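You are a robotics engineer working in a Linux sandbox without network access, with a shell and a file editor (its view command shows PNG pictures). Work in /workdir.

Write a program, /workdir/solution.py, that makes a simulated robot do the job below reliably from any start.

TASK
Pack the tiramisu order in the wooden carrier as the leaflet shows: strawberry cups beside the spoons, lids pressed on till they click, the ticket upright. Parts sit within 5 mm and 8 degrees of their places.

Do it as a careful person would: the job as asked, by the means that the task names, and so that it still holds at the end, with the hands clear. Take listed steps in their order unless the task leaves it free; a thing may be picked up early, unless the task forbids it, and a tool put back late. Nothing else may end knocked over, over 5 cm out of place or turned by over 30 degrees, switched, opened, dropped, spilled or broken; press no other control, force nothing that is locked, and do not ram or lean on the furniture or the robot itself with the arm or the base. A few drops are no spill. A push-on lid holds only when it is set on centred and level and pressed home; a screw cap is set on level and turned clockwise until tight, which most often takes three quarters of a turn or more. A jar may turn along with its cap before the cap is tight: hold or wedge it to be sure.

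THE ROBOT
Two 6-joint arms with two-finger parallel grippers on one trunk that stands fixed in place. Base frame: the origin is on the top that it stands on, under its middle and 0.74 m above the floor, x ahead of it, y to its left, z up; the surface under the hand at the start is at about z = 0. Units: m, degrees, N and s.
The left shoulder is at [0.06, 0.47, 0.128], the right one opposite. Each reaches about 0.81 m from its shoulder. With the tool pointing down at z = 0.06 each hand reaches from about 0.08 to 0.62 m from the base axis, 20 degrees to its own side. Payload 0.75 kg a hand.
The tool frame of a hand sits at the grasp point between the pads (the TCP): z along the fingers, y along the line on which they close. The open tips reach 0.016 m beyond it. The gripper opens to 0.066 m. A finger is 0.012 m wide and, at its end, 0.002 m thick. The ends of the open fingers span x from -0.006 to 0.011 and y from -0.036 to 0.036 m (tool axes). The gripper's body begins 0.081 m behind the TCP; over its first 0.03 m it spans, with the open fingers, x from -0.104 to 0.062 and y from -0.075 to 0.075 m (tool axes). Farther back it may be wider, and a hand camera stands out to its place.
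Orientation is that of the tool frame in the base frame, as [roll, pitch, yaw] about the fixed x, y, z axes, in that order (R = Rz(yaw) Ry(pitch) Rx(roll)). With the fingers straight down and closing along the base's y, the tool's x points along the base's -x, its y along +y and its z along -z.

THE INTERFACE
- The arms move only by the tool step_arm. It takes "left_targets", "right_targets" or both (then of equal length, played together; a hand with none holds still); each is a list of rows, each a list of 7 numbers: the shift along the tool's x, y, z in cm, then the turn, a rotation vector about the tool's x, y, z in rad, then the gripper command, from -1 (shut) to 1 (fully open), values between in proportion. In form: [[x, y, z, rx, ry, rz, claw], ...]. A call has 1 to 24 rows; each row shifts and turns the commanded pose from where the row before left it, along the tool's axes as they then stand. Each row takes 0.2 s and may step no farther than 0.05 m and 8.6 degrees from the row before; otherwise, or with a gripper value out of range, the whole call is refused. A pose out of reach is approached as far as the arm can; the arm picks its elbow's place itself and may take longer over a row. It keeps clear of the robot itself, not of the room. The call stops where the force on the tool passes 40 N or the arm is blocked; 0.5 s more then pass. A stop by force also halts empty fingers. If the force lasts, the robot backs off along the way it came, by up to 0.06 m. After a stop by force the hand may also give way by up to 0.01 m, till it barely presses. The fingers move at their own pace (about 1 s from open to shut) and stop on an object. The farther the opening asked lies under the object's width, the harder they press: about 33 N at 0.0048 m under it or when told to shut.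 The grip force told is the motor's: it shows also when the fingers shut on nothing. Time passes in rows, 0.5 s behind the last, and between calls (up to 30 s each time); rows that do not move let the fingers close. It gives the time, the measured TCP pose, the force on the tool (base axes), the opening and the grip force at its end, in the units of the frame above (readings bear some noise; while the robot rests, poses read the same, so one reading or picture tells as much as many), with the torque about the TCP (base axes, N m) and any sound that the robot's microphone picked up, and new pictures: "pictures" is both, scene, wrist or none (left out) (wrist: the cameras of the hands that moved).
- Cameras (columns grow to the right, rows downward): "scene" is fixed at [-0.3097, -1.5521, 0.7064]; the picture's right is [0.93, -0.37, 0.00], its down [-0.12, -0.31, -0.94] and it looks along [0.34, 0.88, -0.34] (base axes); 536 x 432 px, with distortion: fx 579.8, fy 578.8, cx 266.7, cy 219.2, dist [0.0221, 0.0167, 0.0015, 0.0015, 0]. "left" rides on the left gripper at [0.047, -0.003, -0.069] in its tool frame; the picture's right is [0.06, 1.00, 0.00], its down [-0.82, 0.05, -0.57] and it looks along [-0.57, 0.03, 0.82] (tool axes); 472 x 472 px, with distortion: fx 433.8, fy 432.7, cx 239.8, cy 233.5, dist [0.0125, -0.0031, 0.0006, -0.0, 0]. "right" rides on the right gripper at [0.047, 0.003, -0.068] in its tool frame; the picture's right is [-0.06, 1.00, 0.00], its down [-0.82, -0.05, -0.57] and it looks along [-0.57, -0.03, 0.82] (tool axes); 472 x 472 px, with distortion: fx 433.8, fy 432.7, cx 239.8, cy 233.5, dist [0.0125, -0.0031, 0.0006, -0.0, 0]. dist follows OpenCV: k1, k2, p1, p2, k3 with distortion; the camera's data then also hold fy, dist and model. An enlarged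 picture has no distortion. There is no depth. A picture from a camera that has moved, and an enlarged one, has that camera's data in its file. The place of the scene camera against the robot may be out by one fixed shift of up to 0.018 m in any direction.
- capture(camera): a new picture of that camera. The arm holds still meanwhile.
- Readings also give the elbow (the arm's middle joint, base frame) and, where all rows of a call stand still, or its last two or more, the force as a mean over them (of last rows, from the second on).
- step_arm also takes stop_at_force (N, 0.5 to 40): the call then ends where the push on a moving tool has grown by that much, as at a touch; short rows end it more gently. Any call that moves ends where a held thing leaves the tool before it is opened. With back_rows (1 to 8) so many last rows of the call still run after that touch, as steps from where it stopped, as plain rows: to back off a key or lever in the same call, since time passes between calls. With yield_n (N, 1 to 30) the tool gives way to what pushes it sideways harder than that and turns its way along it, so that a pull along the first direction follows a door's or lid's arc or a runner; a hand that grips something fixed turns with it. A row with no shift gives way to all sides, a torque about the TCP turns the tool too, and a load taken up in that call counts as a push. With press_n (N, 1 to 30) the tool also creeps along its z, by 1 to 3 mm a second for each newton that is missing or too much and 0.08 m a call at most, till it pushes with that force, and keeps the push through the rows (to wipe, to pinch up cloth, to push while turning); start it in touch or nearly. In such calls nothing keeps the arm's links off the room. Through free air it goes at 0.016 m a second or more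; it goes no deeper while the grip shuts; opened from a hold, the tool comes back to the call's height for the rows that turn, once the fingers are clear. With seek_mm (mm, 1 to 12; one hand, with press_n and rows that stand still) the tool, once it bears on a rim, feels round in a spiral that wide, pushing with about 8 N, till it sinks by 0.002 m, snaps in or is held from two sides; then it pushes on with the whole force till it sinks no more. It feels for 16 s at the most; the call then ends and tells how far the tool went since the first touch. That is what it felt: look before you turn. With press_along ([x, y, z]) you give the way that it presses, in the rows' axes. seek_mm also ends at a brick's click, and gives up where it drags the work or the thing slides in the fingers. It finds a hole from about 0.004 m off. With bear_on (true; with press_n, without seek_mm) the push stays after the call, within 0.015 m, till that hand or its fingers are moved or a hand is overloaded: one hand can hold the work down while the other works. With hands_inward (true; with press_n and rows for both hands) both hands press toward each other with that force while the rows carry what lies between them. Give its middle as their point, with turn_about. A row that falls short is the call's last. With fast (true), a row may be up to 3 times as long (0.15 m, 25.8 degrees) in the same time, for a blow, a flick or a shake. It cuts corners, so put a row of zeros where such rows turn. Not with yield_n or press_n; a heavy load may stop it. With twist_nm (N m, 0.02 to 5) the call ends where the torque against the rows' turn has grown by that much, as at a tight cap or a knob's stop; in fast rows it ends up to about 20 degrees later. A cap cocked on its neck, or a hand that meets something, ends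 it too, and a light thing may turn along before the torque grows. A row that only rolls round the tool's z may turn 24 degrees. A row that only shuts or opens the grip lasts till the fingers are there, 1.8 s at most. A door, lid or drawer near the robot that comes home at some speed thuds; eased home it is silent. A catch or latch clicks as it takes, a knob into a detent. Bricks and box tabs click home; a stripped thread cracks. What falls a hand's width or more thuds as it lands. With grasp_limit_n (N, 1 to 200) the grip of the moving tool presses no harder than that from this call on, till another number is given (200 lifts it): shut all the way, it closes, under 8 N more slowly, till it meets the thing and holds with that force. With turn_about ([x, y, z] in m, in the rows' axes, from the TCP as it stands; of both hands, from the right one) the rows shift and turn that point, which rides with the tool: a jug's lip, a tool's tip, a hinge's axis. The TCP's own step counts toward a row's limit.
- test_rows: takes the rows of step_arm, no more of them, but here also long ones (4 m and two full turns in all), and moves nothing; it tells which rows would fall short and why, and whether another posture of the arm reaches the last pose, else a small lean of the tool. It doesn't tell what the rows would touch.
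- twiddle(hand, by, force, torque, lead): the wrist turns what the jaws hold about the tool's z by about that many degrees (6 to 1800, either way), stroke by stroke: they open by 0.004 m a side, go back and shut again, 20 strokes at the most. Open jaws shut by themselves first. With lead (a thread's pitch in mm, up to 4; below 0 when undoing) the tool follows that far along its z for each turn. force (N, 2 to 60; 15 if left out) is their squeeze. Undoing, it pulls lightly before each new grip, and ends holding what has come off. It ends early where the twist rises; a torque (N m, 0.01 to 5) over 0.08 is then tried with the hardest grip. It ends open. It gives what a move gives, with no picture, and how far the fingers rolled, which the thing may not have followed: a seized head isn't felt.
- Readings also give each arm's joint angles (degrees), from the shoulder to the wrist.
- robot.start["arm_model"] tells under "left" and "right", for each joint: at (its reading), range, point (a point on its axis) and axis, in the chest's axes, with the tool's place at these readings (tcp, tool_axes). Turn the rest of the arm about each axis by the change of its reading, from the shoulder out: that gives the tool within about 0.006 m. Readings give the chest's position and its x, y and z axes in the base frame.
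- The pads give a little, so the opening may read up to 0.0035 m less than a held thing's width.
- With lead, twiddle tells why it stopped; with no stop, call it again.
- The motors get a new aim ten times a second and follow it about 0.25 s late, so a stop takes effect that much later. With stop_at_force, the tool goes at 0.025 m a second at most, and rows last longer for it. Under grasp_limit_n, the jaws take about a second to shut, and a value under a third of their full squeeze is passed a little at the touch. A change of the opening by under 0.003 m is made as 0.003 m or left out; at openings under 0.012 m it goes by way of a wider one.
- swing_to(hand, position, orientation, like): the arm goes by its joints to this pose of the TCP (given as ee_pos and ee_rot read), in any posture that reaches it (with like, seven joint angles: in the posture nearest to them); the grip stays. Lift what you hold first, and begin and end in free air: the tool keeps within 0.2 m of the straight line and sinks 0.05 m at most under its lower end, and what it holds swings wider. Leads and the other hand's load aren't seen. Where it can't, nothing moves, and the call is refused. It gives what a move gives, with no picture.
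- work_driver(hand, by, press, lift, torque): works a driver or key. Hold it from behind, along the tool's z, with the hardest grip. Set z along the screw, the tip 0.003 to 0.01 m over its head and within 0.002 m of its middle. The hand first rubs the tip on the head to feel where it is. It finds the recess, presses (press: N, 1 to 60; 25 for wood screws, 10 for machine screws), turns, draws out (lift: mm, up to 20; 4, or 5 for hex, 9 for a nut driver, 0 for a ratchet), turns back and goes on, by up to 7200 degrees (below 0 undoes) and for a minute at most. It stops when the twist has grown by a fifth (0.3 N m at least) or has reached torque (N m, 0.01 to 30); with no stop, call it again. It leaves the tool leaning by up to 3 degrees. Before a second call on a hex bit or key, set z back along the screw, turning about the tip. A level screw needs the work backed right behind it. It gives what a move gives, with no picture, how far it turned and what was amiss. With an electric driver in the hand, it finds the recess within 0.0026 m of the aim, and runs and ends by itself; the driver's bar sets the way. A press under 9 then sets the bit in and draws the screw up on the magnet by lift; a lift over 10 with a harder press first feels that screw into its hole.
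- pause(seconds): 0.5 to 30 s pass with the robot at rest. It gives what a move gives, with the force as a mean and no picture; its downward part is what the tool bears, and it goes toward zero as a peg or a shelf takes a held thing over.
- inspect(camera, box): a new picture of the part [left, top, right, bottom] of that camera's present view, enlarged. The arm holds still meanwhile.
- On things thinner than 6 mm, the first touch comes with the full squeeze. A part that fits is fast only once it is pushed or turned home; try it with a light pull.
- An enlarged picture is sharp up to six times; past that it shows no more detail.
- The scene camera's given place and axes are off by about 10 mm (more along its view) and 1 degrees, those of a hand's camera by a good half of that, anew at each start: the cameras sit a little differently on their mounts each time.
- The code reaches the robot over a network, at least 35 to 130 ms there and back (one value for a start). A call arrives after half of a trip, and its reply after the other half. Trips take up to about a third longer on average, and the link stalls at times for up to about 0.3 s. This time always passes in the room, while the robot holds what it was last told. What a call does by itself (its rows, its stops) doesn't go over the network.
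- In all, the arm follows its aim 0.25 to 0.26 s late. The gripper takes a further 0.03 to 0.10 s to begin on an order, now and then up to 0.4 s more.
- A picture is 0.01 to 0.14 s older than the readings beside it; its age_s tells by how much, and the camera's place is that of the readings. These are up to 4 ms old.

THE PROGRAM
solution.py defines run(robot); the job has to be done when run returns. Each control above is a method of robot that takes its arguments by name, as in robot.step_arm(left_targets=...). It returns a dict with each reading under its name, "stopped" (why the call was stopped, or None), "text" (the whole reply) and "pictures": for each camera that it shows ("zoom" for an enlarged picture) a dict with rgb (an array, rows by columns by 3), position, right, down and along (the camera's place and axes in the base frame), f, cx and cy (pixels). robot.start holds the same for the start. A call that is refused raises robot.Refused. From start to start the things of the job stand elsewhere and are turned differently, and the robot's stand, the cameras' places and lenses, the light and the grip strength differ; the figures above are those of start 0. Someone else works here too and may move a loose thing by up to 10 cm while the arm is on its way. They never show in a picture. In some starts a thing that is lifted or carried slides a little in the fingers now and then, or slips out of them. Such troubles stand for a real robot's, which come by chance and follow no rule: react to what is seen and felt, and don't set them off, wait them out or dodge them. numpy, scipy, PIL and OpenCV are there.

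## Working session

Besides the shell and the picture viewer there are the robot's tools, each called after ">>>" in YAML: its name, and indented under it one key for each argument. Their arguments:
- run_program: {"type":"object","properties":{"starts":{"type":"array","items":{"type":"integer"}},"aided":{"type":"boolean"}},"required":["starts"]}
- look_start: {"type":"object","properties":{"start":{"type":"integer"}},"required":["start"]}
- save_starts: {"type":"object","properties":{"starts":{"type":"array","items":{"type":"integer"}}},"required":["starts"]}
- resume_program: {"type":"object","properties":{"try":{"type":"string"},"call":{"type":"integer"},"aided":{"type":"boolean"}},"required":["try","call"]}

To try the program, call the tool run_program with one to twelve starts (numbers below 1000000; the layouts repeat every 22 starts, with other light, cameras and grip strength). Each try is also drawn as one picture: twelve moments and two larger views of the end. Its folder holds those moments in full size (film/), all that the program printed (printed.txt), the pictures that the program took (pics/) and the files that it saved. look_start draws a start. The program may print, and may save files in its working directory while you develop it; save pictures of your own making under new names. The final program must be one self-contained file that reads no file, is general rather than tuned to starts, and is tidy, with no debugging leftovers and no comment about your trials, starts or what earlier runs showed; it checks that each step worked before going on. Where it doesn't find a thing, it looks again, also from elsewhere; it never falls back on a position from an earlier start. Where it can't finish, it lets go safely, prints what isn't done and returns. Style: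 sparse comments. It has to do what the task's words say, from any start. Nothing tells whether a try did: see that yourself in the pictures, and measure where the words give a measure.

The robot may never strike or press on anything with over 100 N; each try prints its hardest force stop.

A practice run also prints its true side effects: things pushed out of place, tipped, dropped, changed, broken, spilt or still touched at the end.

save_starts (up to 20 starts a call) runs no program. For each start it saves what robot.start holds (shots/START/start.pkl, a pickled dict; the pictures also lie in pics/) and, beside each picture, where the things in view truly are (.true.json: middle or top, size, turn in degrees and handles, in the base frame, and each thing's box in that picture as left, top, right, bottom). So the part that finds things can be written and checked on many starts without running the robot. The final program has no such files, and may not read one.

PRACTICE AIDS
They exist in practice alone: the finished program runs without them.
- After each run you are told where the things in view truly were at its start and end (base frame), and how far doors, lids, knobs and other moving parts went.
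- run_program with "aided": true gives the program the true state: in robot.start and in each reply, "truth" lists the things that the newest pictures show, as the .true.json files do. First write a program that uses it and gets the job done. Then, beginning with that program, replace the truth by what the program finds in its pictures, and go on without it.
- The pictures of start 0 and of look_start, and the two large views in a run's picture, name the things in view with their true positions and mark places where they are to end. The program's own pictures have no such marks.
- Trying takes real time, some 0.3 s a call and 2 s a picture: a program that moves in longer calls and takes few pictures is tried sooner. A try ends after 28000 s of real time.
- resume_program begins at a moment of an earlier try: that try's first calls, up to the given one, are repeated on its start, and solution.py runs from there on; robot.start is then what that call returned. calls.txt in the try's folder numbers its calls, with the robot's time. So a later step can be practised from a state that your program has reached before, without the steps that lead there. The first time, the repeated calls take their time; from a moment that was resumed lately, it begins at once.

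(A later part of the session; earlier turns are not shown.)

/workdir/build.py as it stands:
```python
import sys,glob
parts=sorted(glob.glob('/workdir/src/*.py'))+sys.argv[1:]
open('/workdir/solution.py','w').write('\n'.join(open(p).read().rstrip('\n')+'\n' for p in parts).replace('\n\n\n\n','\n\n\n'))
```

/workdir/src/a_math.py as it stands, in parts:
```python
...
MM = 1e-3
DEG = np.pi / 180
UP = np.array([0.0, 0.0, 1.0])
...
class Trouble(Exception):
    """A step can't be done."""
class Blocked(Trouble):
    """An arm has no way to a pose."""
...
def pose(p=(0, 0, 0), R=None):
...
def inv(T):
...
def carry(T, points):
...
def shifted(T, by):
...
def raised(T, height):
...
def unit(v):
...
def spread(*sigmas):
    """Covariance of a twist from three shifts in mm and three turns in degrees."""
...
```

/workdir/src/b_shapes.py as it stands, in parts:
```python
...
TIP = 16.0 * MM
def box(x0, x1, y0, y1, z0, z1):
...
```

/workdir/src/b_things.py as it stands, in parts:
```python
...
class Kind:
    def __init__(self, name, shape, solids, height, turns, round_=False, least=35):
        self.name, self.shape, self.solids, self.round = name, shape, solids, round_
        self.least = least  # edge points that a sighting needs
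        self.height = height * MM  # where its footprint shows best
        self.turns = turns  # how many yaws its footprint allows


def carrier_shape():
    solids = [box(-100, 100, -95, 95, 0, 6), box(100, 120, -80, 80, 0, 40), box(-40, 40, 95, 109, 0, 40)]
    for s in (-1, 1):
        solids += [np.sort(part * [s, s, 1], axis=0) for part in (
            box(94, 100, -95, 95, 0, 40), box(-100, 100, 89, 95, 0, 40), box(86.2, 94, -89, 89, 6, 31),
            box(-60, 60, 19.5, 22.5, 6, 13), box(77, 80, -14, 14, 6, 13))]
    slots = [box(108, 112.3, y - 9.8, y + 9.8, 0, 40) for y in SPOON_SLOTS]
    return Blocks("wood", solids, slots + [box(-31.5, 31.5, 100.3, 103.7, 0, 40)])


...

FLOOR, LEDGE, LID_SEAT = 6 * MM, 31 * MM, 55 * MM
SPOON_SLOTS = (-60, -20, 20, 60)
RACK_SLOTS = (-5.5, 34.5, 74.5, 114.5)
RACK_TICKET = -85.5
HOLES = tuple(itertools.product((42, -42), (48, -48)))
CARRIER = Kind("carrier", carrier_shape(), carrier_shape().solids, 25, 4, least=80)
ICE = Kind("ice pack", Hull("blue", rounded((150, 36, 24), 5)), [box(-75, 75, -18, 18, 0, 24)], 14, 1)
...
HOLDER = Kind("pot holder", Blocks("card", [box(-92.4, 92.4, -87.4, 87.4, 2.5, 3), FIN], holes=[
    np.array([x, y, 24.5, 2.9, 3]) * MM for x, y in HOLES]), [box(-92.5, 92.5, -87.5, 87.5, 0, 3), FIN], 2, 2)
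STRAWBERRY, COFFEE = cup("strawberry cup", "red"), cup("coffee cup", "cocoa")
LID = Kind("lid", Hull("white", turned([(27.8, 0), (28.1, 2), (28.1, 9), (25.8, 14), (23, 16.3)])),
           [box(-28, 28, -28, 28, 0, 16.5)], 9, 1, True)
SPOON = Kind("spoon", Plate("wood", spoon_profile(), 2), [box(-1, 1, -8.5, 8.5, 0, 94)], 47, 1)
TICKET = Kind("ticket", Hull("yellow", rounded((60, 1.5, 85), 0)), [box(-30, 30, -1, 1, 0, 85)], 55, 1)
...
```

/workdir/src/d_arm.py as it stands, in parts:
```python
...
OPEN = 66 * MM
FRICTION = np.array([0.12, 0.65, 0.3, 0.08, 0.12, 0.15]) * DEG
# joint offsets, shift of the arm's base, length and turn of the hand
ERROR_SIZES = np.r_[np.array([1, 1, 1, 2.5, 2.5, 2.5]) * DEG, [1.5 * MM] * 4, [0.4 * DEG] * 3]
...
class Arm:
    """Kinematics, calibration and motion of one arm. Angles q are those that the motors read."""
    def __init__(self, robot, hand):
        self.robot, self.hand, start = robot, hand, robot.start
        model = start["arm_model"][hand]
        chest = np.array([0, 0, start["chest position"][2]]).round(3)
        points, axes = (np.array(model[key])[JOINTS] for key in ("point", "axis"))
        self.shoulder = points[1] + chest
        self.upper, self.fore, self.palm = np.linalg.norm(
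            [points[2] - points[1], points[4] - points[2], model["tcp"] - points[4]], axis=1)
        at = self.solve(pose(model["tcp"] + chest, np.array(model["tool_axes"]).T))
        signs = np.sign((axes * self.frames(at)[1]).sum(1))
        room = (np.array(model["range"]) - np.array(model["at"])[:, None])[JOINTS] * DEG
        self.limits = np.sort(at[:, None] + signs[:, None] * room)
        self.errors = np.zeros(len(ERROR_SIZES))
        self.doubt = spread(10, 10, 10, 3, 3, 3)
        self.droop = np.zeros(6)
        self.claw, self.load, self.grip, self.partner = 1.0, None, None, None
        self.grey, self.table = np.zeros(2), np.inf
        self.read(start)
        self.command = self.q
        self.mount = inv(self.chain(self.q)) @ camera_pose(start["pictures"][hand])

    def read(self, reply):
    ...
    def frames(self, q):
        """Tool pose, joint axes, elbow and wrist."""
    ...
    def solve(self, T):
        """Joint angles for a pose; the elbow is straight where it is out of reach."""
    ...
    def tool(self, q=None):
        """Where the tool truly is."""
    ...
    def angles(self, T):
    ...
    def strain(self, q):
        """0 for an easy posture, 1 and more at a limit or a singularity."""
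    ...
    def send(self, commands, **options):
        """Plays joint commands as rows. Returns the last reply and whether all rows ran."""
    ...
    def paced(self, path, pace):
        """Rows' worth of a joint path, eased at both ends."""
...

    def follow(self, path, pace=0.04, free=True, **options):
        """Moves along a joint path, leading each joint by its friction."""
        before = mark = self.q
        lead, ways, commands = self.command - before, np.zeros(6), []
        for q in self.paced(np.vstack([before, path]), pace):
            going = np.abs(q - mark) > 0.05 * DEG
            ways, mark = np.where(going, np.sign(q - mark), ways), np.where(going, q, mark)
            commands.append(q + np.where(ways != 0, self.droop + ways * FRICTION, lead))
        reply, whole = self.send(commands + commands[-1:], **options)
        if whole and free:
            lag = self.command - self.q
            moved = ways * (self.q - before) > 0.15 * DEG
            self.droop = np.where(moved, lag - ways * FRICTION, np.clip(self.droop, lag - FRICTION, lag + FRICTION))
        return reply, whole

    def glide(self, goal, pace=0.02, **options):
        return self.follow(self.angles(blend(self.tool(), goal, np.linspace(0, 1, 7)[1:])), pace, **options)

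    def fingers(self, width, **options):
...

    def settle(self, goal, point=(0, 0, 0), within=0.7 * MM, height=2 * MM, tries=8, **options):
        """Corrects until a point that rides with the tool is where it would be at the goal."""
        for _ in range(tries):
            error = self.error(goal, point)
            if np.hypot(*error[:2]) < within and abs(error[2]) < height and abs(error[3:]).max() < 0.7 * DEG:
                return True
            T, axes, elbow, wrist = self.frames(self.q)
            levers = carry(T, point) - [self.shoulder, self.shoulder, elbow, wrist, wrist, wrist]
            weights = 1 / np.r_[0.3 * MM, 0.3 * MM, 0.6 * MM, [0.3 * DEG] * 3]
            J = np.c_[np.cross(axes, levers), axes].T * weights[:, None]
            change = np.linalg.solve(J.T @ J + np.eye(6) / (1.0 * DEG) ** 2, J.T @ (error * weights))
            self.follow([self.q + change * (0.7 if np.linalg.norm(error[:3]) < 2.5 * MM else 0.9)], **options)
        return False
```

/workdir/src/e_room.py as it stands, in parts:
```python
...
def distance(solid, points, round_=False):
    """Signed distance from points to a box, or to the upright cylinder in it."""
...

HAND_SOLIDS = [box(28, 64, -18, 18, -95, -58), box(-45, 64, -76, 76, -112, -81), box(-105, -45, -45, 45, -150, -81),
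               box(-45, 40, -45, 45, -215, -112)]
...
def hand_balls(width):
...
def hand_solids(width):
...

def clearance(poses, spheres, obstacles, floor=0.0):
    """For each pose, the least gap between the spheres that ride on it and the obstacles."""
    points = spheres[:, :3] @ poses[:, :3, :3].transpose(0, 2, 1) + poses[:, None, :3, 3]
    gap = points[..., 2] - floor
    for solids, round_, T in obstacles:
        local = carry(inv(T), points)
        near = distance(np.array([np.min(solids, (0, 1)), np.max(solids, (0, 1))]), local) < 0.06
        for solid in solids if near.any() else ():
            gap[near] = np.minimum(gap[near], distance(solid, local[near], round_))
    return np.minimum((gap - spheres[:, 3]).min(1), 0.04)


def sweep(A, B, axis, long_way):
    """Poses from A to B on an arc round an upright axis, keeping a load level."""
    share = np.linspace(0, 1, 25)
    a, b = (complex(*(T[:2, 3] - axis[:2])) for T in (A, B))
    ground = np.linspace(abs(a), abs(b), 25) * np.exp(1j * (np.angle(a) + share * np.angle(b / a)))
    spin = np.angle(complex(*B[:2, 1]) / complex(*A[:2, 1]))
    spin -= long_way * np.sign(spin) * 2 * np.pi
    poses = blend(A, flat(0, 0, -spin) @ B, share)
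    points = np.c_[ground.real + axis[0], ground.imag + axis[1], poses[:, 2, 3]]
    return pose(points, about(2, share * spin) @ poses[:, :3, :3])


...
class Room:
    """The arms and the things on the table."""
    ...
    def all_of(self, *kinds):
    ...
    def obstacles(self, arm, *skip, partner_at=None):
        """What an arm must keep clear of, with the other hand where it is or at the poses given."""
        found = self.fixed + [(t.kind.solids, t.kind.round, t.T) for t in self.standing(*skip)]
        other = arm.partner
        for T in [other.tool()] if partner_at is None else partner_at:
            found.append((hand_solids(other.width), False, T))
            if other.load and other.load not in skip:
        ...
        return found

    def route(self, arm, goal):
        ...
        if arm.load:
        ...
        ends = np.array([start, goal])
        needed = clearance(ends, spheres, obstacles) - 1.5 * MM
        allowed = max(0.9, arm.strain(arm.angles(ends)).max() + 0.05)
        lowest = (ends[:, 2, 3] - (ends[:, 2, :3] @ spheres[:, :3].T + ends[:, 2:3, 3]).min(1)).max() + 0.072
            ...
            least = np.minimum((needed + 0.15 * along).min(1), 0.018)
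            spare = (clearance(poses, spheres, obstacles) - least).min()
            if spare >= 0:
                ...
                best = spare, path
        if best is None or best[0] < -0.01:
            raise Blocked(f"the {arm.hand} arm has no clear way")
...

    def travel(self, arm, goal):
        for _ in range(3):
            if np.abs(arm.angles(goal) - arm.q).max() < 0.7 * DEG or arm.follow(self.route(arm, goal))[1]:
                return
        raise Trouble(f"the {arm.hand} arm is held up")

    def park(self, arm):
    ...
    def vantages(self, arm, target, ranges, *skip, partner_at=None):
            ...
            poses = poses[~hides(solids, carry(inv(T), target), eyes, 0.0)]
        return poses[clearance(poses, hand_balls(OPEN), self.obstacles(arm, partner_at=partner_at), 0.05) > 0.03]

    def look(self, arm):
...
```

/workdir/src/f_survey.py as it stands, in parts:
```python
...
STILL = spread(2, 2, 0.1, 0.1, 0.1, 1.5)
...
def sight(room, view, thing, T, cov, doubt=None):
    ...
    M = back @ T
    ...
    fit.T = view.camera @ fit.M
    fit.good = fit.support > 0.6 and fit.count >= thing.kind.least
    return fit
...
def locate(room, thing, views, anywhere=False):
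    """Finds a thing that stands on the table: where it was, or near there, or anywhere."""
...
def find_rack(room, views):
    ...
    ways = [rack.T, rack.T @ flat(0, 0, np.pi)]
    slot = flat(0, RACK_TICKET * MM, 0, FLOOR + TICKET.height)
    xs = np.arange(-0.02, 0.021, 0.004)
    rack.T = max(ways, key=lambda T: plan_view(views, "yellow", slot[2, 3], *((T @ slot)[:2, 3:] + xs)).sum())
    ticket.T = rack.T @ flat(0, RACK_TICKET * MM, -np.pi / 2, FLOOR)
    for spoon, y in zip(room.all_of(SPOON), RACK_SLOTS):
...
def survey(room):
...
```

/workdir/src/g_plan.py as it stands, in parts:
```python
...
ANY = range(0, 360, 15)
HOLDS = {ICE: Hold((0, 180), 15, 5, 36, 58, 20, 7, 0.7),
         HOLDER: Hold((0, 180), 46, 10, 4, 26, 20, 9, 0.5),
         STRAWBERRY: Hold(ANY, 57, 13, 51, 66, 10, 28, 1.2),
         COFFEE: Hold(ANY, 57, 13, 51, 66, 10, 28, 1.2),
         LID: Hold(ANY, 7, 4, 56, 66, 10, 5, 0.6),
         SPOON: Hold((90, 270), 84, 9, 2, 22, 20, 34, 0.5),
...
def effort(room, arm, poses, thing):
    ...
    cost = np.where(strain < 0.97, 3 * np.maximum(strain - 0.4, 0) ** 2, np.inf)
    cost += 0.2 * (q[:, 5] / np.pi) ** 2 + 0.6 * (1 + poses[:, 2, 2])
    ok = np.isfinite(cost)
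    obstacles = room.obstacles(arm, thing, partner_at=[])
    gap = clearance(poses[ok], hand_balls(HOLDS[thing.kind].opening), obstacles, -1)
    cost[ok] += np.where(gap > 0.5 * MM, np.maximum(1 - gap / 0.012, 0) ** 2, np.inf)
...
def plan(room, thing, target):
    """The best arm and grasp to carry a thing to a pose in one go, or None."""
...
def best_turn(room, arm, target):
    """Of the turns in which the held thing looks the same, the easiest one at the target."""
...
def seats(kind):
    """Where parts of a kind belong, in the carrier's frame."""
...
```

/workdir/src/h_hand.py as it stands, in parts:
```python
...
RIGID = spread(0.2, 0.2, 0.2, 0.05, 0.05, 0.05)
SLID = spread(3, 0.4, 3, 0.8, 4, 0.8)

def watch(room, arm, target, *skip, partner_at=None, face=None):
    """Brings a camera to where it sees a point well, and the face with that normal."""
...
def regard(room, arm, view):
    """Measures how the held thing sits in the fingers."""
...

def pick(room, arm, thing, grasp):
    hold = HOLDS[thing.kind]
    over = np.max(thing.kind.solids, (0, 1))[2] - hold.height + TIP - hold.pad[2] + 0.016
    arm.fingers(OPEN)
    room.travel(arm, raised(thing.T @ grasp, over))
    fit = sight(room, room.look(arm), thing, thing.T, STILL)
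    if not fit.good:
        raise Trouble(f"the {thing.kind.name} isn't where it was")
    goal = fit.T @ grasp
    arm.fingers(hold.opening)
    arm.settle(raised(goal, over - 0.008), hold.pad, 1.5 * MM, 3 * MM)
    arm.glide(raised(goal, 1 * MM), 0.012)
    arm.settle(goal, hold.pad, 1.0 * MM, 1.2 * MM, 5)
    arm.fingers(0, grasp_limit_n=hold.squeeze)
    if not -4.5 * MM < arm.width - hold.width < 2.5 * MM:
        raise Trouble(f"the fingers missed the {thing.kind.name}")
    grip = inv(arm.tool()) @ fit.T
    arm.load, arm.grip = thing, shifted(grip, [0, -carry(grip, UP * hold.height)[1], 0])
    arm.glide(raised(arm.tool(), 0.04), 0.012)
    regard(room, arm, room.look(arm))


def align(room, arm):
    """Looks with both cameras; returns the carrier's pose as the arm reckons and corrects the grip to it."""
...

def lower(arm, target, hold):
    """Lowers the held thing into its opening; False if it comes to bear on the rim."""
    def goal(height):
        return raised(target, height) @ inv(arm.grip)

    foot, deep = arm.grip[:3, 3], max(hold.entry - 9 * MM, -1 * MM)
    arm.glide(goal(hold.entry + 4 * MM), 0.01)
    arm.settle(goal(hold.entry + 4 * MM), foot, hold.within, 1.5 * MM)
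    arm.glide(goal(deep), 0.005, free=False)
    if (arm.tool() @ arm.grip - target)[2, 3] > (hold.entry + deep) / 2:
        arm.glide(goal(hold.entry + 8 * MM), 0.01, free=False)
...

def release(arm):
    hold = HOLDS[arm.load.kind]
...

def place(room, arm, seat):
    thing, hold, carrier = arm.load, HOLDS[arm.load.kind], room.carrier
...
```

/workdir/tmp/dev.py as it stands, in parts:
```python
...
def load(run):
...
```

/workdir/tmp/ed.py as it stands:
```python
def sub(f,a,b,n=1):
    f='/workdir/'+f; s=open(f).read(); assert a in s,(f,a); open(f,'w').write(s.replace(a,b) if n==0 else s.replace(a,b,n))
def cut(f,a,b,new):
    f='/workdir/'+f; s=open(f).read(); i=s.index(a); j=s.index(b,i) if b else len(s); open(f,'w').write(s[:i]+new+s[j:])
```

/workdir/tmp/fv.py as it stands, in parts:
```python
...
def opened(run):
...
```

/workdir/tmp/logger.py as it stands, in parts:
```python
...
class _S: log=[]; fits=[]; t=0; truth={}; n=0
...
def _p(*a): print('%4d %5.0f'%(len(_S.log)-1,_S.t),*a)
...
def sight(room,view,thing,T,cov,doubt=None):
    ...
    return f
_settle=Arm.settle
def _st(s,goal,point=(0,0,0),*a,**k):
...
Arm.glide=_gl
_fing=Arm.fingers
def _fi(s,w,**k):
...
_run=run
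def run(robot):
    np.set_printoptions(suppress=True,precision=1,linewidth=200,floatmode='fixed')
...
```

```bash
cd /workdir && python3 - <<'E'
exec(open('/workdir/tmp/ed.py').read())
f='src/d_arm.py'
sub(f,"FRICTION = np.array([0.12, 0.65, 0.3, 0.08, 0.12, 0.15]) * DEG\n","")
sub(f,"        self.command = self.q\n        self.mount","        self.command = self.q + self.lags(self.q)[0]\n        self.mount")
sub(f,"                self.command = self.q\n                return reply, False","                self.command = self.q + self.lags(self.q)[0] + self.droop\n                return reply, False")
cut(f,"    def follow(","    def glide(",'''    def lags(self, q):
        """How far the commands must lead the joints, against gravity and against friction."""
        inner, outer = (np.hypot(*(p - self.shoulder)[:2]) for p in self.frames(q)[2:])
        sag = np.array([0, -2.7 * outer, -1.1 * (outer - inner), 0, 0, 0])
        return sag * DEG, np.array([0.13, 2.2 * outer, 0.16 + 1.1 * abs(outer - inner), 0.12, 0.2, 0.18]) * DEG

    def follow(self, path, pace=0.04, **options):
        """Moves along a joint path, and learns what droop the model of the lags leaves."""
        before = mark = self.q
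        lead, ways, commands = self.command - before, np.zeros(6), []
        for q in self.paced(np.vstack([before, path]), pace):
            going = np.abs(q - mark) > 0.05 * DEG
            ways, mark = np.where(going, np.sign(q - mark), ways), np.where(going, q, mark)
            sag, friction = self.lags(q)
            commands.append(q + np.where(ways != 0, sag + self.droop + ways * friction, lead))
        reply, whole = self.send(commands + commands[-1:], **options)
        if whole:
            lag = self.command - self.q - sag
            moved = ways * (self.q - before) > 0.15 * DEG
            self.droop = np.where(moved, lag - ways * friction, np.clip(self.droop, lag - friction, lag + friction))
        return reply, whole

''')
cut(f,"    def settle(",None,'''    def correct(self, error, point):
        T, axes, elbow, wrist = self.frames(self.q)
        levers = carry(T, point) - [self.shoulder, self.shoulder, elbow, wrist, wrist, wrist]
        weights = 1 / np.r_[0.3 * MM, 0.3 * MM, 0.6 * MM, [0.3 * DEG] * 3]
        J = np.c_[np.cross(axes, levers), axes].T * weights[:, None]
        change = np.linalg.solve(J.T @ J + np.eye(6) / (1.5 * DEG) ** 2, J.T @ (error * weights))
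        return self.follow([self.q + change], 0.02)

    def settle(self, goal, point, within):
        """Corrects until a point that rides with the tool is where it would be at the goal."""
        for _ in range(8):
            error = self.error(goal, point)
            if np.linalg.norm(error[:3]) < within and abs(error[3:]).max() < 0.8 * DEG:
                break
            self.correct(0.8 * error, point)

    def descend(self, goal, point, gate, within):
        """Lowers a point that rides with the tool, plumb over its goal from the gate's height on.

        Returns how high over the goal it ends: more than a little if something bears it.
        """
        steps, patience = [], 10
        while True:
            error = self.error(goal, point)
            height, aside = -error[2], np.hypot(*error[:2])
            steps.append((height, self.droop))
            if len(steps) > 3 and steps[-4][0] - height < 1.2 * MM:
                self.droop = steps[-4][1]
                return height
            if height < 0.7 * MM:
                return height
            room = height - gate - 3 * MM
            step = np.clip(room if height > gate else (gate - height) / 2, 2.5 * MM, 8 * MM)
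            if height > gate + MM and patience and (aside > within or abs(error[3:]).max() > 0.8 * DEG):
                step = min(room / 2, 8 * MM)
                if step < 2.5 * MM:
                    steps, patience = [], patience - 1
            error *= 0.9 if aside > 2 * MM else 0.7 if height > gate else 0.4
            error[2] = -min(step, height + 0.3 * MM)
            if not self.correct(error, point)[1]:
                return height
''')
sub('src/b_things.py',"FLOOR, LEDGE, LID_SEAT = 6 * MM,","FLOOR, LEDGE, LID_SEAT = 5 * MM,")
sub('src/b_things.py',"box(-100, 100, -95, 95, 0, 6)","box(-100, 100, -95, 95, 0, 5)")
sub('src/b_things.py',"box(86.2, 94, -89, 89, 6, 31)","box(86.2, 94, -89, 89, 5, 31)")
sub('src/b_things.py',"box(-60, 60, 19.5, 22.5, 6, 13), box(77, 80, -14, 14, 6, 13)","box(-60, 60, 19.5, 22.5, 5, 13), box(77, 80, -14, 14, 5, 13)")
sub('src/b_things.py',"RACK_TICKET = -85.5","RACK_TICKET, RACK_FLOOR = -85.5, 6 * MM")
sub('src/f_survey.py',"0, FLOOR + TICKET.height","0, TICKET.height")
sub('src/f_survey.py',"-np.pi / 2, FLOOR)","-np.pi / 2, RACK_FLOOR)",0)
sub('src/g_plan.py',"36, 58, 20, 7, 0.7)","36, 58, 20, 8, 0.7)")
sub('src/g_plan.py',"10, 28, 1.2)","10, 29, 1.5)",0)
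sub('src/e_room.py','''    def travel(self, arm, goal):
''','''    def travel(self, arm, goal):
        if not arm.load and arm.claw < 1:
            arm.fingers(OPEN)
''')
f='src/h_hand.py'
cut(f,"def pick(","def align(",'''def pick(room, arm, thing, grasp):
    hold = HOLDS[thing.kind]
    gate = np.max(thing.kind.solids, (0, 1))[2] - hold.height + TIP - hold.pad[2] + 2 * MM
    room.travel(arm, raised(thing.T @ grasp, gate + 0.016))
    fit = sight(room, room.look(arm), thing, thing.T, LEANING if thing.kind in (SPOON, TICKET) else STILL)
    if not fit.good:
        raise Trouble(f"the {thing.kind.name} isn't where it was")
    if hold.opening < OPEN:
        arm.fingers(hold.opening)
    if arm.descend(fit.T @ grasp, hold.pad, gate, 1.5 * MM) > 3 * MM:
        raise Trouble(f"the fingers don't get down round the {thing.kind.name}")
    arm.fingers(0, grasp_limit_n=hold.squeeze)
    if not -4.5 * MM < arm.width - hold.width < 2.5 * MM:
        raise Trouble(f"the fingers missed the {thing.kind.name}")
    grip = inv(arm.tool()) @ fit.T
    arm.load, arm.grip = thing, shifted(grip, [0, -carry(grip, UP * hold.height)[1], 0])
    arm.glide(raised(arm.tool(), 0.04), 0.012)
    regard(room, arm, room.look(arm))


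''')
sub(f,"SLID = spread","LEANING = spread(1.5, 1.5, 0.3, 2.5, 2.5, 2)\nSLID = spread")
cut(f,"def lower(","def release(",'''def lower(arm, target, hold):
    """Lowers the held thing into its opening; False if it comes to bear on the rim."""
    height = arm.descend(target @ inv(arm.grip), arm.grip[:3, 3], hold.entry, hold.within)
    if height < 4 * MM or arm.load.kind is LID:
        return True
    arm.glide(raised(target, hold.entry + 10 * MM) @ inv(arm.grip), 0.01)
    return False


''')
cut(f,"def run(",None,'')
E
cat > tmp/x4.py <<'E'

def refresh(room,thing):
    arm=min(room.arms,key=lambda a:np.linalg.norm(a.shoulder-thing.middle))
    room.park(arm.partner); watch(room,arm,thing.middle,thing); v=[room.look(arm)]
    return locate(room,thing,v)
def press(room,arm,thing):
    T=arm.tool(); arm.fingers(0)
    top=raised(thing.T,.0165)[:3,3]; tip=np.array([2.6*MM,0,TIP]); goal=shifted(T,top-carry(T,tip))
    print('h',arm.descend(raised(goal,-.01),tip,.015,1*MM))
    for n in (8,12,16,20,25,30):
        r,_=arm.send([arm.command]*4,press_n=n,press_along=[float(x) for x in -arm.tool()[2,:3]])
        print('press',n,arm.error(goal,tip)*_U,r[arm.hand+'_wrist_force'],r['text'] if n==8 else '')
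        if 'click' in r['text']: print(r['text']); break
    arm.command=arm.q+arm.lags(arm.q)[0]+arm.droop
    arm.glide(raised(goal,.04))
def run(robot):
    room = Room(robot)
    survey(room)
    for kind in (ICE, HOLDER, STRAWBERRY, COFFEE, LID, SPOON, TICKET):
        for thing, seat in zip(room.all_of(kind), seats(kind)):
            for k in range(3):
                try:
                    if kind not in (SPOON,TICKET): refresh(room,thing)
                    arm, grasp, _ = plan(room, thing, room.carrier.T @ seat)
                    room.park(arm.partner)
                    pick(room, arm, thing, grasp); break
                except Trouble:
                    arm.load=None; arm.fingers(OPEN); arm.glide(raised(arm.tool(),.04))
            place(room, arm, seat)
            sight(room,room.look(arm),thing,thing.T,STILL); sight(room,room.look(arm.partner),thing,thing.T,STILL)
            if kind is LID: press(room,arm,thing); room.look(arm.partner)
E
python3 - <<'E'
exec(open('/workdir/tmp/ed.py').read())
cut('tmp/logger.py',"_settle=Arm.settle","_fing=Arm",'''_desc=Arm.descend; _corr=Arm.correct
def _de(s,goal,point,gate,within):
    tr=[]
    def co(s,e,p): r=_corr(s,e,p); tr.append(s.error(goal,point)*_U); return r
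    Arm.correct=co; tr.append(s.error(goal,point)*_U)
    try: r=_desc(s,goal,point,gate,within)
    finally: Arm.correct=_corr
    _p('   descend gate %.0f:'%(gate*1e3),' '.join('%.1f/%.1f'%(-e[2],np.hypot(*e[:2])) for e in tr),tr[-1][3:],np.array(_S.log[-1][2].get(s.hand+'_wrist_force',0))); return r
Arm.descend=_de
''')
E
python3 build.py tmp/x4.py tmp/logger.py && python3 -c "import solution"
```

```text
(no output)
```

>>> run_program:
  starts: [0]
  aided: true

```text
start 0: the program ran to its end; ended at 332 s after 217 calls; force stops 1, the hardest at 41 N; side effects: dessert cup2 is still touched; picture: runs/016_start0/film.png
truly, at the start (base frame, m): wooden dessert carrier middle [0.331, 0.049, 0.02], turned -90.0 degrees; ice pack middle [0.249, 0.537, 0.012], turned -105.0 degrees; card pot holder middle [0.279, 0.31, 0.029], turned 170.0 degrees; coffee tiramisu cup middle [0.163, -0.015, 0.03], turned 14.0 degrees; strawberry tiramisu cup middle [0.238, -0.121, 0.03], turned 66.0 degrees; coffee tiramisu cup middle [0.345, -0.115, 0.03], turned -39.0 degrees; strawberry tiramisu cup middle [0.335, -0.212, 0.03], turned -148.0 degrees; wooden dessert spoon middle [0.502, 0.465, 0.053], turned -90.0 degrees; wooden dessert spoon middle [0.502, 0.425, 0.053], turned -90.0 degrees; wooden dessert spoon middle [0.497, 0.385, 0.053], turned -90.0 degrees; wooden dessert spoon middle [0.502, 0.345, 0.053], turned -90.0 degrees; order ticket middle [0.501, 0.265, 0.049], turned -90.0 degrees; domed lid middle [0.193, -0.303, 0.008], turned 133.0 degrees; domed lid middle [0.433, -0.426, 0.008], turned -30.0 degrees; domed lid middle [0.444, -0.147, 0.008], turned -82.0 degrees; domed lid middle [0.469, -0.259, 0.008], turned -108.0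 degrees
truly, at the end (base frame, m): wooden dessert carrier middle [0.331, 0.049, 0.02], turned -90.0 degrees; ice pack middle [0.324, 0.059, 0.017], turned 91.0 degrees; card pot holder middle [0.323, 0.058, 0.06], turned 90.0 degrees; coffee tiramisu cup middle [0.163, -0.015, 0.03], turned 14.0 degrees; strawberry tiramisu cup middle [0.273, 0.015, 0.035], turned 37.0 degrees; coffee tiramisu cup middle [0.38, -0.089, 0.063], turned -43.0 degrees; strawberry tiramisu cup middle [0.37, 0.016, 0.035], turned -177.0 degrees; wooden dessert spoon middle [0.502, 0.465, 0.053], turned -90.0 degrees; wooden dessert spoon middle [0.502, 0.425, 0.053], turned -90.0 degrees; wooden dessert spoon middle [0.497, 0.385, 0.053], turned -90.0 degrees; wooden dessert spoon middle [0.502, 0.345, 0.053], turned -90.0 degrees; order ticket middle [0.501, 0.265, 0.049], turned -90.0 degrees; domed lid middle [0.193, -0.303, 0.008], turned 133.0 degrees; domed lid middle [0.433, -0.426, 0.008], turned -30.0 degrees; domed lid middle [0.444, -0.147, 0.008], turned -82.0 degrees; domed lid middle [0.469, -0.259, 0.008], turned -108.0 degrees
^^^^^^^^^^^^^^^^^^^^^^^^^^^^^^^^^^^^^^^^^^^^^^^^^^^^^^^^
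  File "solution.py", line 1274, in watch
    return room.travel(arm, T)
           ~~~~~~~~~~~^^^^^^^^
  File "solution.py", line 938, in travel
    raise Trouble(f"the {arm.hand} arm is held up")
<run_path>.Trouble: the right arm is held up
```

```bash
cd /workdir && cat runs/016_start0/out.txt | sed 's/  */ /g' | cut -c1-230 | grep -v "^ *[0-9]* [0-9]* \(plan\|lower\|release\|place\) [a-z ]*$" | head -150
```

```text
 0 0 survey 
 48 99 carrier [0.3 0.1] -89.35341012768468 []
 50 106 fit#139 l ice pa OK 1.00 96 [ 1.3 -1.7 0.3 -0.1 -0.1 -0.1] tru [-2.2 2.0 0.3] y-179 t0
 50 106 plan left tilt 0 cost 0.22
 50 106 pick left ice pack 
 52 109 fit#140 l ice pa OK 1.00 66 [ 0.6 0.7 0.6 0.0 0.0 -0.2] tru [-2.7 2.7 0.6] y-180 t0
 62 119 descend gate 16: 33.1/1.5 26.1/0.8 20.4/1.7 19.5/0.4 17.2/0.7 15.0/0.3 12.0/1.0 9.2/0.8 5.3/1.1 -0.1/1.2 [-0.0 0.1 0.1] [0.7 1.5 6.9]
 63 121 shut 35.5 F 18.8
 65 123 fit#141 l ice pa OK 1.00 53 [ 0.8 -0.0 0.1 -0.1 0.2 0.0] tru [-2.1 4.1 0.2] y-179 t1
 69 135 fit#142 l ice pa OK 0.72 39 [-0.7 0.0 -0.0 0.0 -0.4 -0.1] tru [-1.5 1.7 0.8] y-180 t1
 69 135 fit#143 l carrie BAD 1.00 24 [ 0.2 -0.2 0.2 0.0 -0.0 -0.0] tru [-1.7 1.4 0.2] y1 t0
 70 135 fit#144 r carrie OK 0.89 257 [ 0.4 -0.4 0.3 0.0 0.0 -0.0] tru [-1.8 1.2 0.3] y1 t0
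 70 135 fit#145 r ice pa OK 0.95 86 [-0.0 0.5 -0.2 -0.0 -0.0 0.1] tru [-1.4 1.3 0.9] y-180 t1
 80 146 descend gate 8: 46.6/1.5 36.8/0.6 30.4/1.2 22.4/0.7 12.9/1.9 11.6/1.1 11.1/0.2 7.0/0.8 5.5/0.8 3.0/0.9 0.7/0.6 [-0.1 0.1 -0.2] [-2.0 4.3 3.7]
 80 146 lower -> True
 83 150 fit#146 l ice pa OK 1.00 64 [-0.4 -0.4 0.5 -0.0 -0.0 0.1] tru [-1.9 1.9 0.5] y180 t0
 84 150 fit#147 r ice pa OK 0.87 58 [-0.3 -0.5 0.2 -0.0 0.0 0.1] tru [-2.0 1.8 0.2] y180 t0
 88 159 fit#148 l pot ho OK 0.97 241 [-1.5 -0.2 1.1 -0.0 -0.1 -0.1] tru [-1.9 2.8 1.1] y-0 t0
 88 159 plan left tilt 0 cost 0.01
 88 159 pick left pot holder 
 90 162 fit#149 l pot ho OK 0.97 143 [-0.3 0.1 1.0 0.0 -0.1 -0.1] tru [-1.6 2.6 1.0] y-0 t0
 101 174 descend gate 24: 40.8/4.8 33.8/1.7 31.0/1.8 27.9/0.9 25.4/0.1 22.6/0.6 20.2/0.9 16.6/0.4 13.0/0.8 8.0/0.5 0.1/0.8 [-0.1 -0.2 0.1] [ 0.1 -0.6 5.8]
 102 176 shut 2.9 F 33.2
 104 178 fit#150 l pot ho OK 0.91 69 [-0.0 -0.1 -0.0 -0.1 0.1 0.3] tru [-1.9 2.4 1.2] y0 t0
 107 186 fit#151 l pot ho OK 0.80 57 [-0.0 -0.1 -0.2 -0.1 0.1 0.1] tru [-1.8 1.6 1.1] y-0 t0
 107 186 fit#152 l carrie BAD 0.00 0 [-0.0 0.0 0.0 -0.0 0.0 0.0] tru [-1.4 1.6 0.0] y1 t0
 108 186 fit#153 r carrie OK 0.96 202 [ 0.0 -0.2 0.7 0.0 0.2 -0.0] tru [-1.6 1.5 0.7] y1 t0
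 108 186 fit#154 r pot ho OK 0.84 241 [-0.2 -0.3 -0.8 0.1 0.1 0.0] tru [-1.6 1.3 1.0] y-0 t0
 118 196 descend gate 9: 22.3/0.8 14.5/1.3 12.4/1.5 12.2/1.0 11.9/1.1 11.0/0.5 8.7/0.4 6.3/0.6 3.1/0.6 0.8/0.9 -0.2/0.7 [ 0.1 -0.1 0.1] [-3.1 2.4 4.3]
 118 196 lower -> True
 121 200 fit#155 l pot ho OK 0.84 99 [ 0.0 -0.3 0.6 -0.0 -0.1 -0.1] tru [-1.3 1.5 0.6] y1 t0
 122 200 fit#156 r pot ho OK 0.93 258 [-0.4 -0.3 0.5 0.1 -0.0 -0.0] tru [-1.1 1.1 0.5] y1 t0
 126 208 fit#157 r strawb OK 0.83 69 [ 0.1 0.3 -0.6 -0.1 0.1 -0.0] tru [ 0.3 1.9 -0.6] y148 t0
 126 208 plan right tilt 16 cost 0.09
 126 208 pick right strawberry cup 
 128 210 fit#158 r strawb OK 0.95 60 [-0.4 -0.4 0.0 0.0 0.0 0.0] tru [0.0 1.5 0.0] y148 t0
 138 220 descend gate 18: 37.5/0.5 28.6/0.5 20.9/1.6 21.8/2.7 18.3/2.1 16.3/1.1 14.4/0.7 10.3/1.6 8.4/0.9 3.5/1.1 -0.1/1.0 [-0.0 0.1 0.1] [0.7 0.0 5.8]
 139 223 shut 48.0 F 8.2
 141 225 fit#159 r strawb OK 0.81 52 [ 1.5 1.6 -1.1 1.0 -0.6 -0.0] tru [ 1.4 2.5 -1.3] y148 t0
 144 233 fit#160 r strawb OK 0.75 48 [ 0.6 0.4 -0.2 0.3 -0.4 -0.0] tru [ 0.8 1.6 -1.5] y148 t1
 144 233 fit#161 r carrie BAD 1.00 9 [-0.1 0.0 -0.0 -0.0 0.0 0.0] tru [-1.4 1.7 -0.1] y1 t0
 145 233 fit#162 l carrie OK 0.95 157 [-1.1 -0.4 0.1 -0.0 -0.0 -0.0] tru [-1.8 2.6 0.1] y1 t0
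 145 233 fit#163 l strawb BAD 0.42 14 [-0.3 -0.2 1.1 0.1 0.0 -0.0] tru [0.1 2.6 0.6] y148 t1
 154 243 descend gate 29: 43.5/2.6 39.6/1.4 30.5/0.7 27.9/0.4 22.8/1.5 21.8/1.3 16.3/1.1 10.9/1.4 4.9/0.9 -1.1/0.9 [0.2 0.0 0.2] [2.2 5.4 8.2]
 154 243 lower -> True
 157 246 fit#164 r strawb OK 0.98 60 [-0.3 -2.2 -0.4 -0.0 -0.0 -0.0] tru [-0.4 1.3 -0.4] y148 t0
 158 246 fit#165 l strawb BAD 0.39 28 [-1.8 -1.5 0.9 -0.1 0.0 -0.1] tru [-1.4 2.7 0.9] y148 t0
 161 255 fit#166 r strawb OK 0.81 68 [ 0.9 1.0 -0.2 0.0 0.1 0.0] tru [ 0.9 2.0 -0.2] y-66 t0
 161 255 plan right tilt 0 cost 0.01
 161 255 pick right strawberry cup 
 163 258 fit#167 r strawb OK 0.90 73 [-1.5 -0.5 0.2 0.1 -0.0 -0.0] tru [-0.6 1.5 0.2] y-66 t0
 173 268 descend gate 18: 33.6/4.3 26.2/1.7 24.1/0.6 22.6/0.6 19.3/0.9 16.6/1.2 14.6/1.2 12.6/1.4 8.6/0.1 4.6/0.7 0.2/0.3 [ 0.1 -0.1 0.1] [1.1 1.0 4.8]
 174 270 shut 47.9 F 8.7
 176 272 fit#168 r strawb OK 0.96 65 [ 1.2 1.8 -0.9 1.4 -0.7 -0.0] tru [-0.1 2.7 -1.5] y-66 t0
 179 279 fit#169 r strawb OK 0.74 50 [-0.1 0.2 0.1 0.2 0.1 -0.0] tru [ 0.6 1.3 -0.8] y-66 t2
 179 279 fit#170 r carrie OK 1.00 102 [ 0.3 -0.1 0.4 0.0 -0.0 0.0] tru [-1.5 1.3 0.4] y1 t0
 180 279 fit#171 l carrie BAD 1.00 59 [-0.5 -0.3 -0.0 -0.0 0.1 0.0] tru [-1.7 2.0 -0.0] y1 t0
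 192 292 descend gate 29: 44.9/2.2 34.6/0.4 34.4/0.1 33.4/1.3 30.3/0.9 27.5/1.0 27.0/0.8 24.0/0.6 21.5/0.5 17.5/0.7 10.8/0.8 5.3/1.2 -0.6/1.3 [ 0.5 -0.2 -0.4] [0.1 2.7 4.7]
 192 292 lower -> True
 195 296 fit#172 r strawb OK 0.96 86 [-1.1 -2.2 -0.0 -0.0 -0.0 -0.0] tru [-0.1 1.6 -0.0] y-66 t0
 196 296 fit#173 l strawb OK 0.90 65 [-2.5 -1.8 0.6 -0.2 -0.0 -0.1] tru [-1.1 2.6 0.6] y-66 t0
 199 303 fit#174 r coffee OK 0.89 74 [ 1.2 0.5 -0.9 -0.1 0.2 -0.0] tru [ 0.9 2.5 -0.9] y39 t0
 199 303 plan left tilt 32 cost 0.24
 200 307 pick left coffee cup 
 202 311 fit#175 l coffee OK 0.99 81 [-1.8 0.3 0.6 0.1 -0.0 0.0] tru [-0.8 2.8 0.6] y39 t0
 211 321 descend gate 18: 30.5/0.8 22.8/0.8 18.2/1.2 17.5/1.2 15.2/0.5 13.0/0.6 9.6/0.9 2.8/0.5 1.8/0.3 0.7/0.6 [0.2 0.0 0.0] [ 2.0 -3.7 6.0]
 212 323 shut 48.3 F 8.4
 214 325 fit#176 l coffee OK 0.75 42 [ 1.3 -2.2 0.4 -1.2 -0.6 0.0] tru [-0.3 0.7 0.8] y39 t1
 215 329 !! step_arm stopped in row 14 (right hand): the force on the tool passed its limit at 41 N (the readings are from after the stop) (hand on the other arm); the commanded pose is now the measured one {'right hand out of rea
 216 331 !! step_arm None {'right hand out of reach, approached as far as the arm can': 'row 7 (row 7: the arm would meet the other arm; short by 0.007 m and 0.0 degrees)', 'stops so far': '1, the hardest at 41 N'}
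 217 332 !! step_arm None {'right hand out of reach, approached as far as the arm can': 'row 1 (row 1: the arm would meet the other arm; short by 0.014 m and 1.0 degrees)', 'stops so far': '1, the hardest at 41 N'}
 217 332 place TROUBLE the right arm is held up
Traceback (most recent call last):
 File "solution.py", line 1461, in run
 try: _run(r)
 ~~~~^^^
 File "solution.py", line 1393, in run
 place(room, arm, seat)
 ~~~~~^^^^^^^^^^^^^^^^^
 File "solution.py", line 1448, in g
 try: r=f(*a,**k)
 ~^^^^^^^^
 File "solution.py", line 1353, in place
 watch(room, arm.partner, carry(carrier.T @ seat, UP * hover), carrier, thing, face=face,
 ~~~~~^^^^^^^^^^^^^^^^^^^^^^^^^^^^^^^^^^^^^^^^^^^^^^^^^^^^^^^^^^^^^^^^^^^^^^^^^^^^^^^^^^^
 File "solution.py", line 1274, in watch
 return room.travel(arm, T)
 ~~~~~~~~~~~^^^^^^^^
 File "solution.py", line 938, in travel
 raise Trouble(f"the {arm.hand} arm is held up")
<run_path>.Trouble: the right arm is held up

 217 332 end, real 318 s
```

```bash
cd /workdir && python3 - <<'E'
exec(open('/workdir/tmp/ed.py').read())
f='src/d_arm.py'
sub(f,"                self.command = self.q + self.lags(self.q)[0] + self.droop\n","                self.command, self.droop = self.q, np.zeros(6)\n")
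f='src/e_room.py'
cut(f,"def clearance(","def sweep(",'''def forearm(arm, T):
    """An arm's forearm and elbow as an obstacle, with its tool at T."""
    _, axes, elbow, _ = arm.frames(arm.angles(T))
    half = LINK / MM
    return ([box(-half, half, -half, half, -half, arm.fore / MM + half)], True,
            pose(elbow, np.c_[np.cross(axes[2], axes[3]), axes[2], axes[3]]))


def clearance(arm, poses, spheres, obstacles, floor=0.0):
    """For each tool pose, the least gap from the forearm and the spheres on the tool to the obstacles."""
    points = spheres[:, :3] @ poses[:, :3, :3].transpose(0, 2, 1) + poses[:, None, :3, 3]
    _, _, elbow, wrist = arm.frames(arm.angles(poses))
    points = np.hstack([points, np.linspace(elbow, wrist, 9, axis=1)])
    radii = np.r_[spheres[:, 3], [LINK] * 9]
    gap = points[..., 2] - floor
    for solids, round_, T in obstacles:
        local = carry(inv(T), points)
        near = distance(np.array([np.min(solids, (0, 1)), np.max(solids, (0, 1))]), local) - radii < 0.04
        for solid in solids if near.any() else ():
            gap[near] = np.minimum(gap[near], distance(solid, local[near], round_))
    return np.minimum((gap - radii).min(1), 0.04)


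''')
sub(f,"HAND_SOLIDS = [","LINK = 48 * MM\nHAND_SOLIDS = [")
sub(f,"found.append((hand_solids(other.width), False, T))","found += [(hand_solids(other.width), False, T), forearm(other, T)]")
sub(f,"clearance(ends,","clearance(arm, ends,")
sub(f,"clearance(poses, spheres, obstacles) - least","clearance(arm, poses, spheres, obstacles) - least")
sub(f,"        return poses[clearance(poses, hand_balls(OPEN), self.obstacles(arm, partner_at=partner_at), 0.05) > 0.03]",
"        gaps = clearance(arm, poses, hand_balls(OPEN), self.obstacles(arm, partner_at=partner_at), 0.05)\n        return poses[gaps > 0.03]")
f='src/g_plan.py'
sub(f,"clearance(poses[ok],","clearance(arm, poses[ok],")
sub(f,"+ 0.6 * (1 + poses[:, 2, 2])\n","+ 0.6 * (1 + poses[:, 2, 2])\n    cost += 2 * np.maximum(0, -poses[:, 1, 3] * np.sign(arm.shoulder[1]))\n")
sub('src/f_survey.py',"fit.count >= thing.kind.least","fit.count >= 20")
f='src/b_things.py'
sub(f,", least=35):","):"); sub(f,"        self.least = least  # edge points that a sighting needs\n",""); sub(f,", least=80)",")")
f='src/h_hand.py'
cut(f,"def place(",None,'''def approach(room, arm, down, rise):
    """Brings the tool that high over a pose, or nearer to the shoulder where that is out of easy reach."""
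    inward = np.r_[unit((arm.shoulder - down[:3, 3])[:2]), 0]
    poses = np.array([shifted(down, UP * rise + inward * pull) for pull in np.arange(0, 0.1, 0.015)])
    room.travel(arm, poses[np.argmax(arm.strain(arm.angles(poses)) < 0.85)])


def place(room, arm, seat):
    thing, hold, carrier = arm.load, HOLDS[arm.load.kind], room.carrier
    spin = best_turn(room, arm, carrier.T @ seat)
    if spin is None:
        raise Trouble(f"the {thing.kind.name} can't be brought to its place")
    seat = seat @ spin
    hover = max(hold.entry, 0.04 - seat[2, 3]) + 0.014
    down = carrier.T @ seat @ inv(arm.grip)
    approach(room, arm, down, max(hover, 0.08 - seat[2, 3]))
    face = (carrier.T @ seat)[:3, int(thing.kind is TICKET)] if thing.kind in (SPOON, TICKET) else None
    watch(room, arm.partner, carry(carrier.T @ seat, UP * hover), carrier, thing, face=face,
          partner_at=[arm.tool(), down, raised(down, hover)])
    room.look(arm.partner)
    arm.glide(raised(down, hover))
    for _ in range(6):
        W = align(room, arm)
        if lower(arm, W @ seat, hold):
            break
    else:
        raise Trouble(f"the {thing.kind.name} won't go in")
    release(arm)
    thing.seat, thing.T = seat, carrier.T @ seat
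''')
E
cat > tmp/t16.py <<'E'
exec(open('/workdir/tmp/fv.py').read().split("if __name__")[0])
R,L,F=opened('016_start0')
for a in R.arms:
    r=[f for f in F if f['hand']==a.hand][-1]; a.errors=r['errors']
for i in (214,215,216,217):
    for a in R.arms: a.read(L[i][2] if 'left_ee_pos' in L[i][2] else L[i-1][2])
    a=R.right; print(i,[clearance(a,a.tool()[None],hand_balls(.066),[o])*1e3 for o in R.obstacles(a)[3:]],a.tool()[:3,3],R.left.tool()[:3,3],a.palm)
E
python3 tmp/t16.py
```

```text
214 [array([40.]), array([40.])] [ 0.21 -0.46  0.26] [ 0.34 -0.11  0.1 ] 0.19981053525777864
215 [array([-23.16]), array([19.46])] [ 0.33 -0.14  0.15] [ 0.36 -0.1   0.1 ] 0.19981053525777864
216 [array([-15.48]), array([-10.13])] [ 0.28 -0.08  0.13] [ 0.38 -0.09  0.1 ] 0.19981053525777864
217 [array([-15.61]), array([-10.14])] [ 0.28 -0.08  0.13] [ 0.38 -0.09  0.1 ] 0.19981053525777864
```

```bash
cd /workdir && python3 - <<'E'
exec(open('/workdir/tmp/ed.py').read())
f='src/e_room.py'
sub(f,'''        allowed = max(0.9,''','''        if needed[1] < -2 * MM:
            raise Blocked(f"something is where the {arm.hand} hand should go")
        allowed = max(0.9,''')
sub(f,"best[0] < -0.01:","best[0] < -0.008:")
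sub('tmp/x4.py',"    arm.command=arm.q+arm.lags(arm.q)[0]+arm.droop\n","    arm.command=arm.q\n")
E
python3 build.py tmp/x4.py tmp/logger.py && python3 -c "import solution"; cat > tmp/o.sh <<'E'
#!/bin/bash
# o.sh run from-call to-call
awk -v a=${2:-0} -v b=${3:-99999} '($1 !~ /^[0-9]+$/ && on) || ($1 ~ /^[0-9]+$/ && (on = ($1>=a && $1<=b)))' $(ls -d /workdir/runs/$1 | tail -1)/out.txt | sed 's/  */ /g; s/\[ /[/g; s/-0\.0\b/0/g; s/ 0\.0\b/ 0/g' | cut -c1-${W:-260} | grep -v "^ *[0-9]* [0-9]* \(plan\|lower\|release\|place\) [a-z ]*$"
E
chmod +x tmp/o.sh
```

```text
(no output)
```

>>> run_program:
  starts: [0]
  aided: true

```text
start 0: the program ran to its end; ended at 481 s after 348 calls; force stops 0; side effects: none; picture: runs/017_start0/film.png
truly, at the start (base frame, m): wooden dessert carrier middle [0.331, 0.049, 0.02], turned -90.0 degrees; ice pack middle [0.249, 0.537, 0.012], turned -105.0 degrees; card pot holder middle [0.279, 0.31, 0.029], turned 170.0 degrees; coffee tiramisu cup middle [0.163, -0.015, 0.03], turned 14.0 degrees; strawberry tiramisu cup middle [0.238, -0.121, 0.03], turned 66.0 degrees; coffee tiramisu cup middle [0.345, -0.115, 0.03], turned -39.0 degrees; strawberry tiramisu cup middle [0.335, -0.212, 0.03], turned -148.0 degrees; wooden dessert spoon middle [0.502, 0.465, 0.053], turned -90.0 degrees; wooden dessert spoon middle [0.502, 0.425, 0.053], turned -90.0 degrees; wooden dessert spoon middle [0.497, 0.385, 0.053], turned -90.0 degrees; wooden dessert spoon middle [0.502, 0.345, 0.053], turned -90.0 degrees; order ticket middle [0.501, 0.265, 0.049], turned -90.0 degrees; domed lid middle [0.193, -0.303, 0.008], turned 133.0 degrees; domed lid middle [0.433, -0.426, 0.008], turned -30.0 degrees; domed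 lid middle [0.444, -0.147, 0.008], turned -82.0 degrees; domed lid middle [0.469, -0.259, 0.008], turned -108.0 degrees
truly, at the end (base frame, m): wooden dessert carrier middle [0.331, 0.048, 0.02], turned -90.0 degrees; ice pack middle [0.324, 0.058, 0.017], turned 91.0 degrees; card pot holder middle [0.323, 0.059, 0.06], turned 90.0 degrees; coffee tiramisu cup middle [0.273, 0.101, 0.035], turned 61.0 degrees; strawberry tiramisu cup middle [0.274, 0.016, 0.035], turned 38.0 degrees; coffee tiramisu cup middle [0.373, 0.101, 0.035], turned -113.0 degrees; strawberry tiramisu cup middle [0.371, 0.017, 0.035], turned 168.0 degrees; wooden dessert spoon middle [0.502, 0.465, 0.053], turned -90.0 degrees; wooden dessert spoon middle [0.502, 0.425, 0.053], turned -90.0 degrees; wooden dessert spoon middle [0.497, 0.385, 0.053], turned -90.0 degrees; wooden dessert spoon middle [0.502, 0.345, 0.053], turned -90.0 degrees; order ticket middle [0.501, 0.265, 0.049], turned -90.0 degrees; domed lid middle [0.193, -0.303, 0.008], turned 133.0 degrees; domed lid middle [0.433, -0.426, 0.008], turned -30.0 degrees; domed lid middle [0.466, -0.165, 0.008], turned -82.0 degrees; domed lid middle [0.469, -0.259, 0.008], turned -108.0 degrees
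olution.py", line 1472, in g
    try: r=f(*a,**k)
           ~^^^^^^^^
  File "solution.py", line 1367, in place
    thing, hold, carrier = arm.load, HOLDS[arm.load.kind], room.carrier
                                           ^^^^^^^^^^^^^
AttributeError: 'NoneType' object has no attribute 'kind'
```

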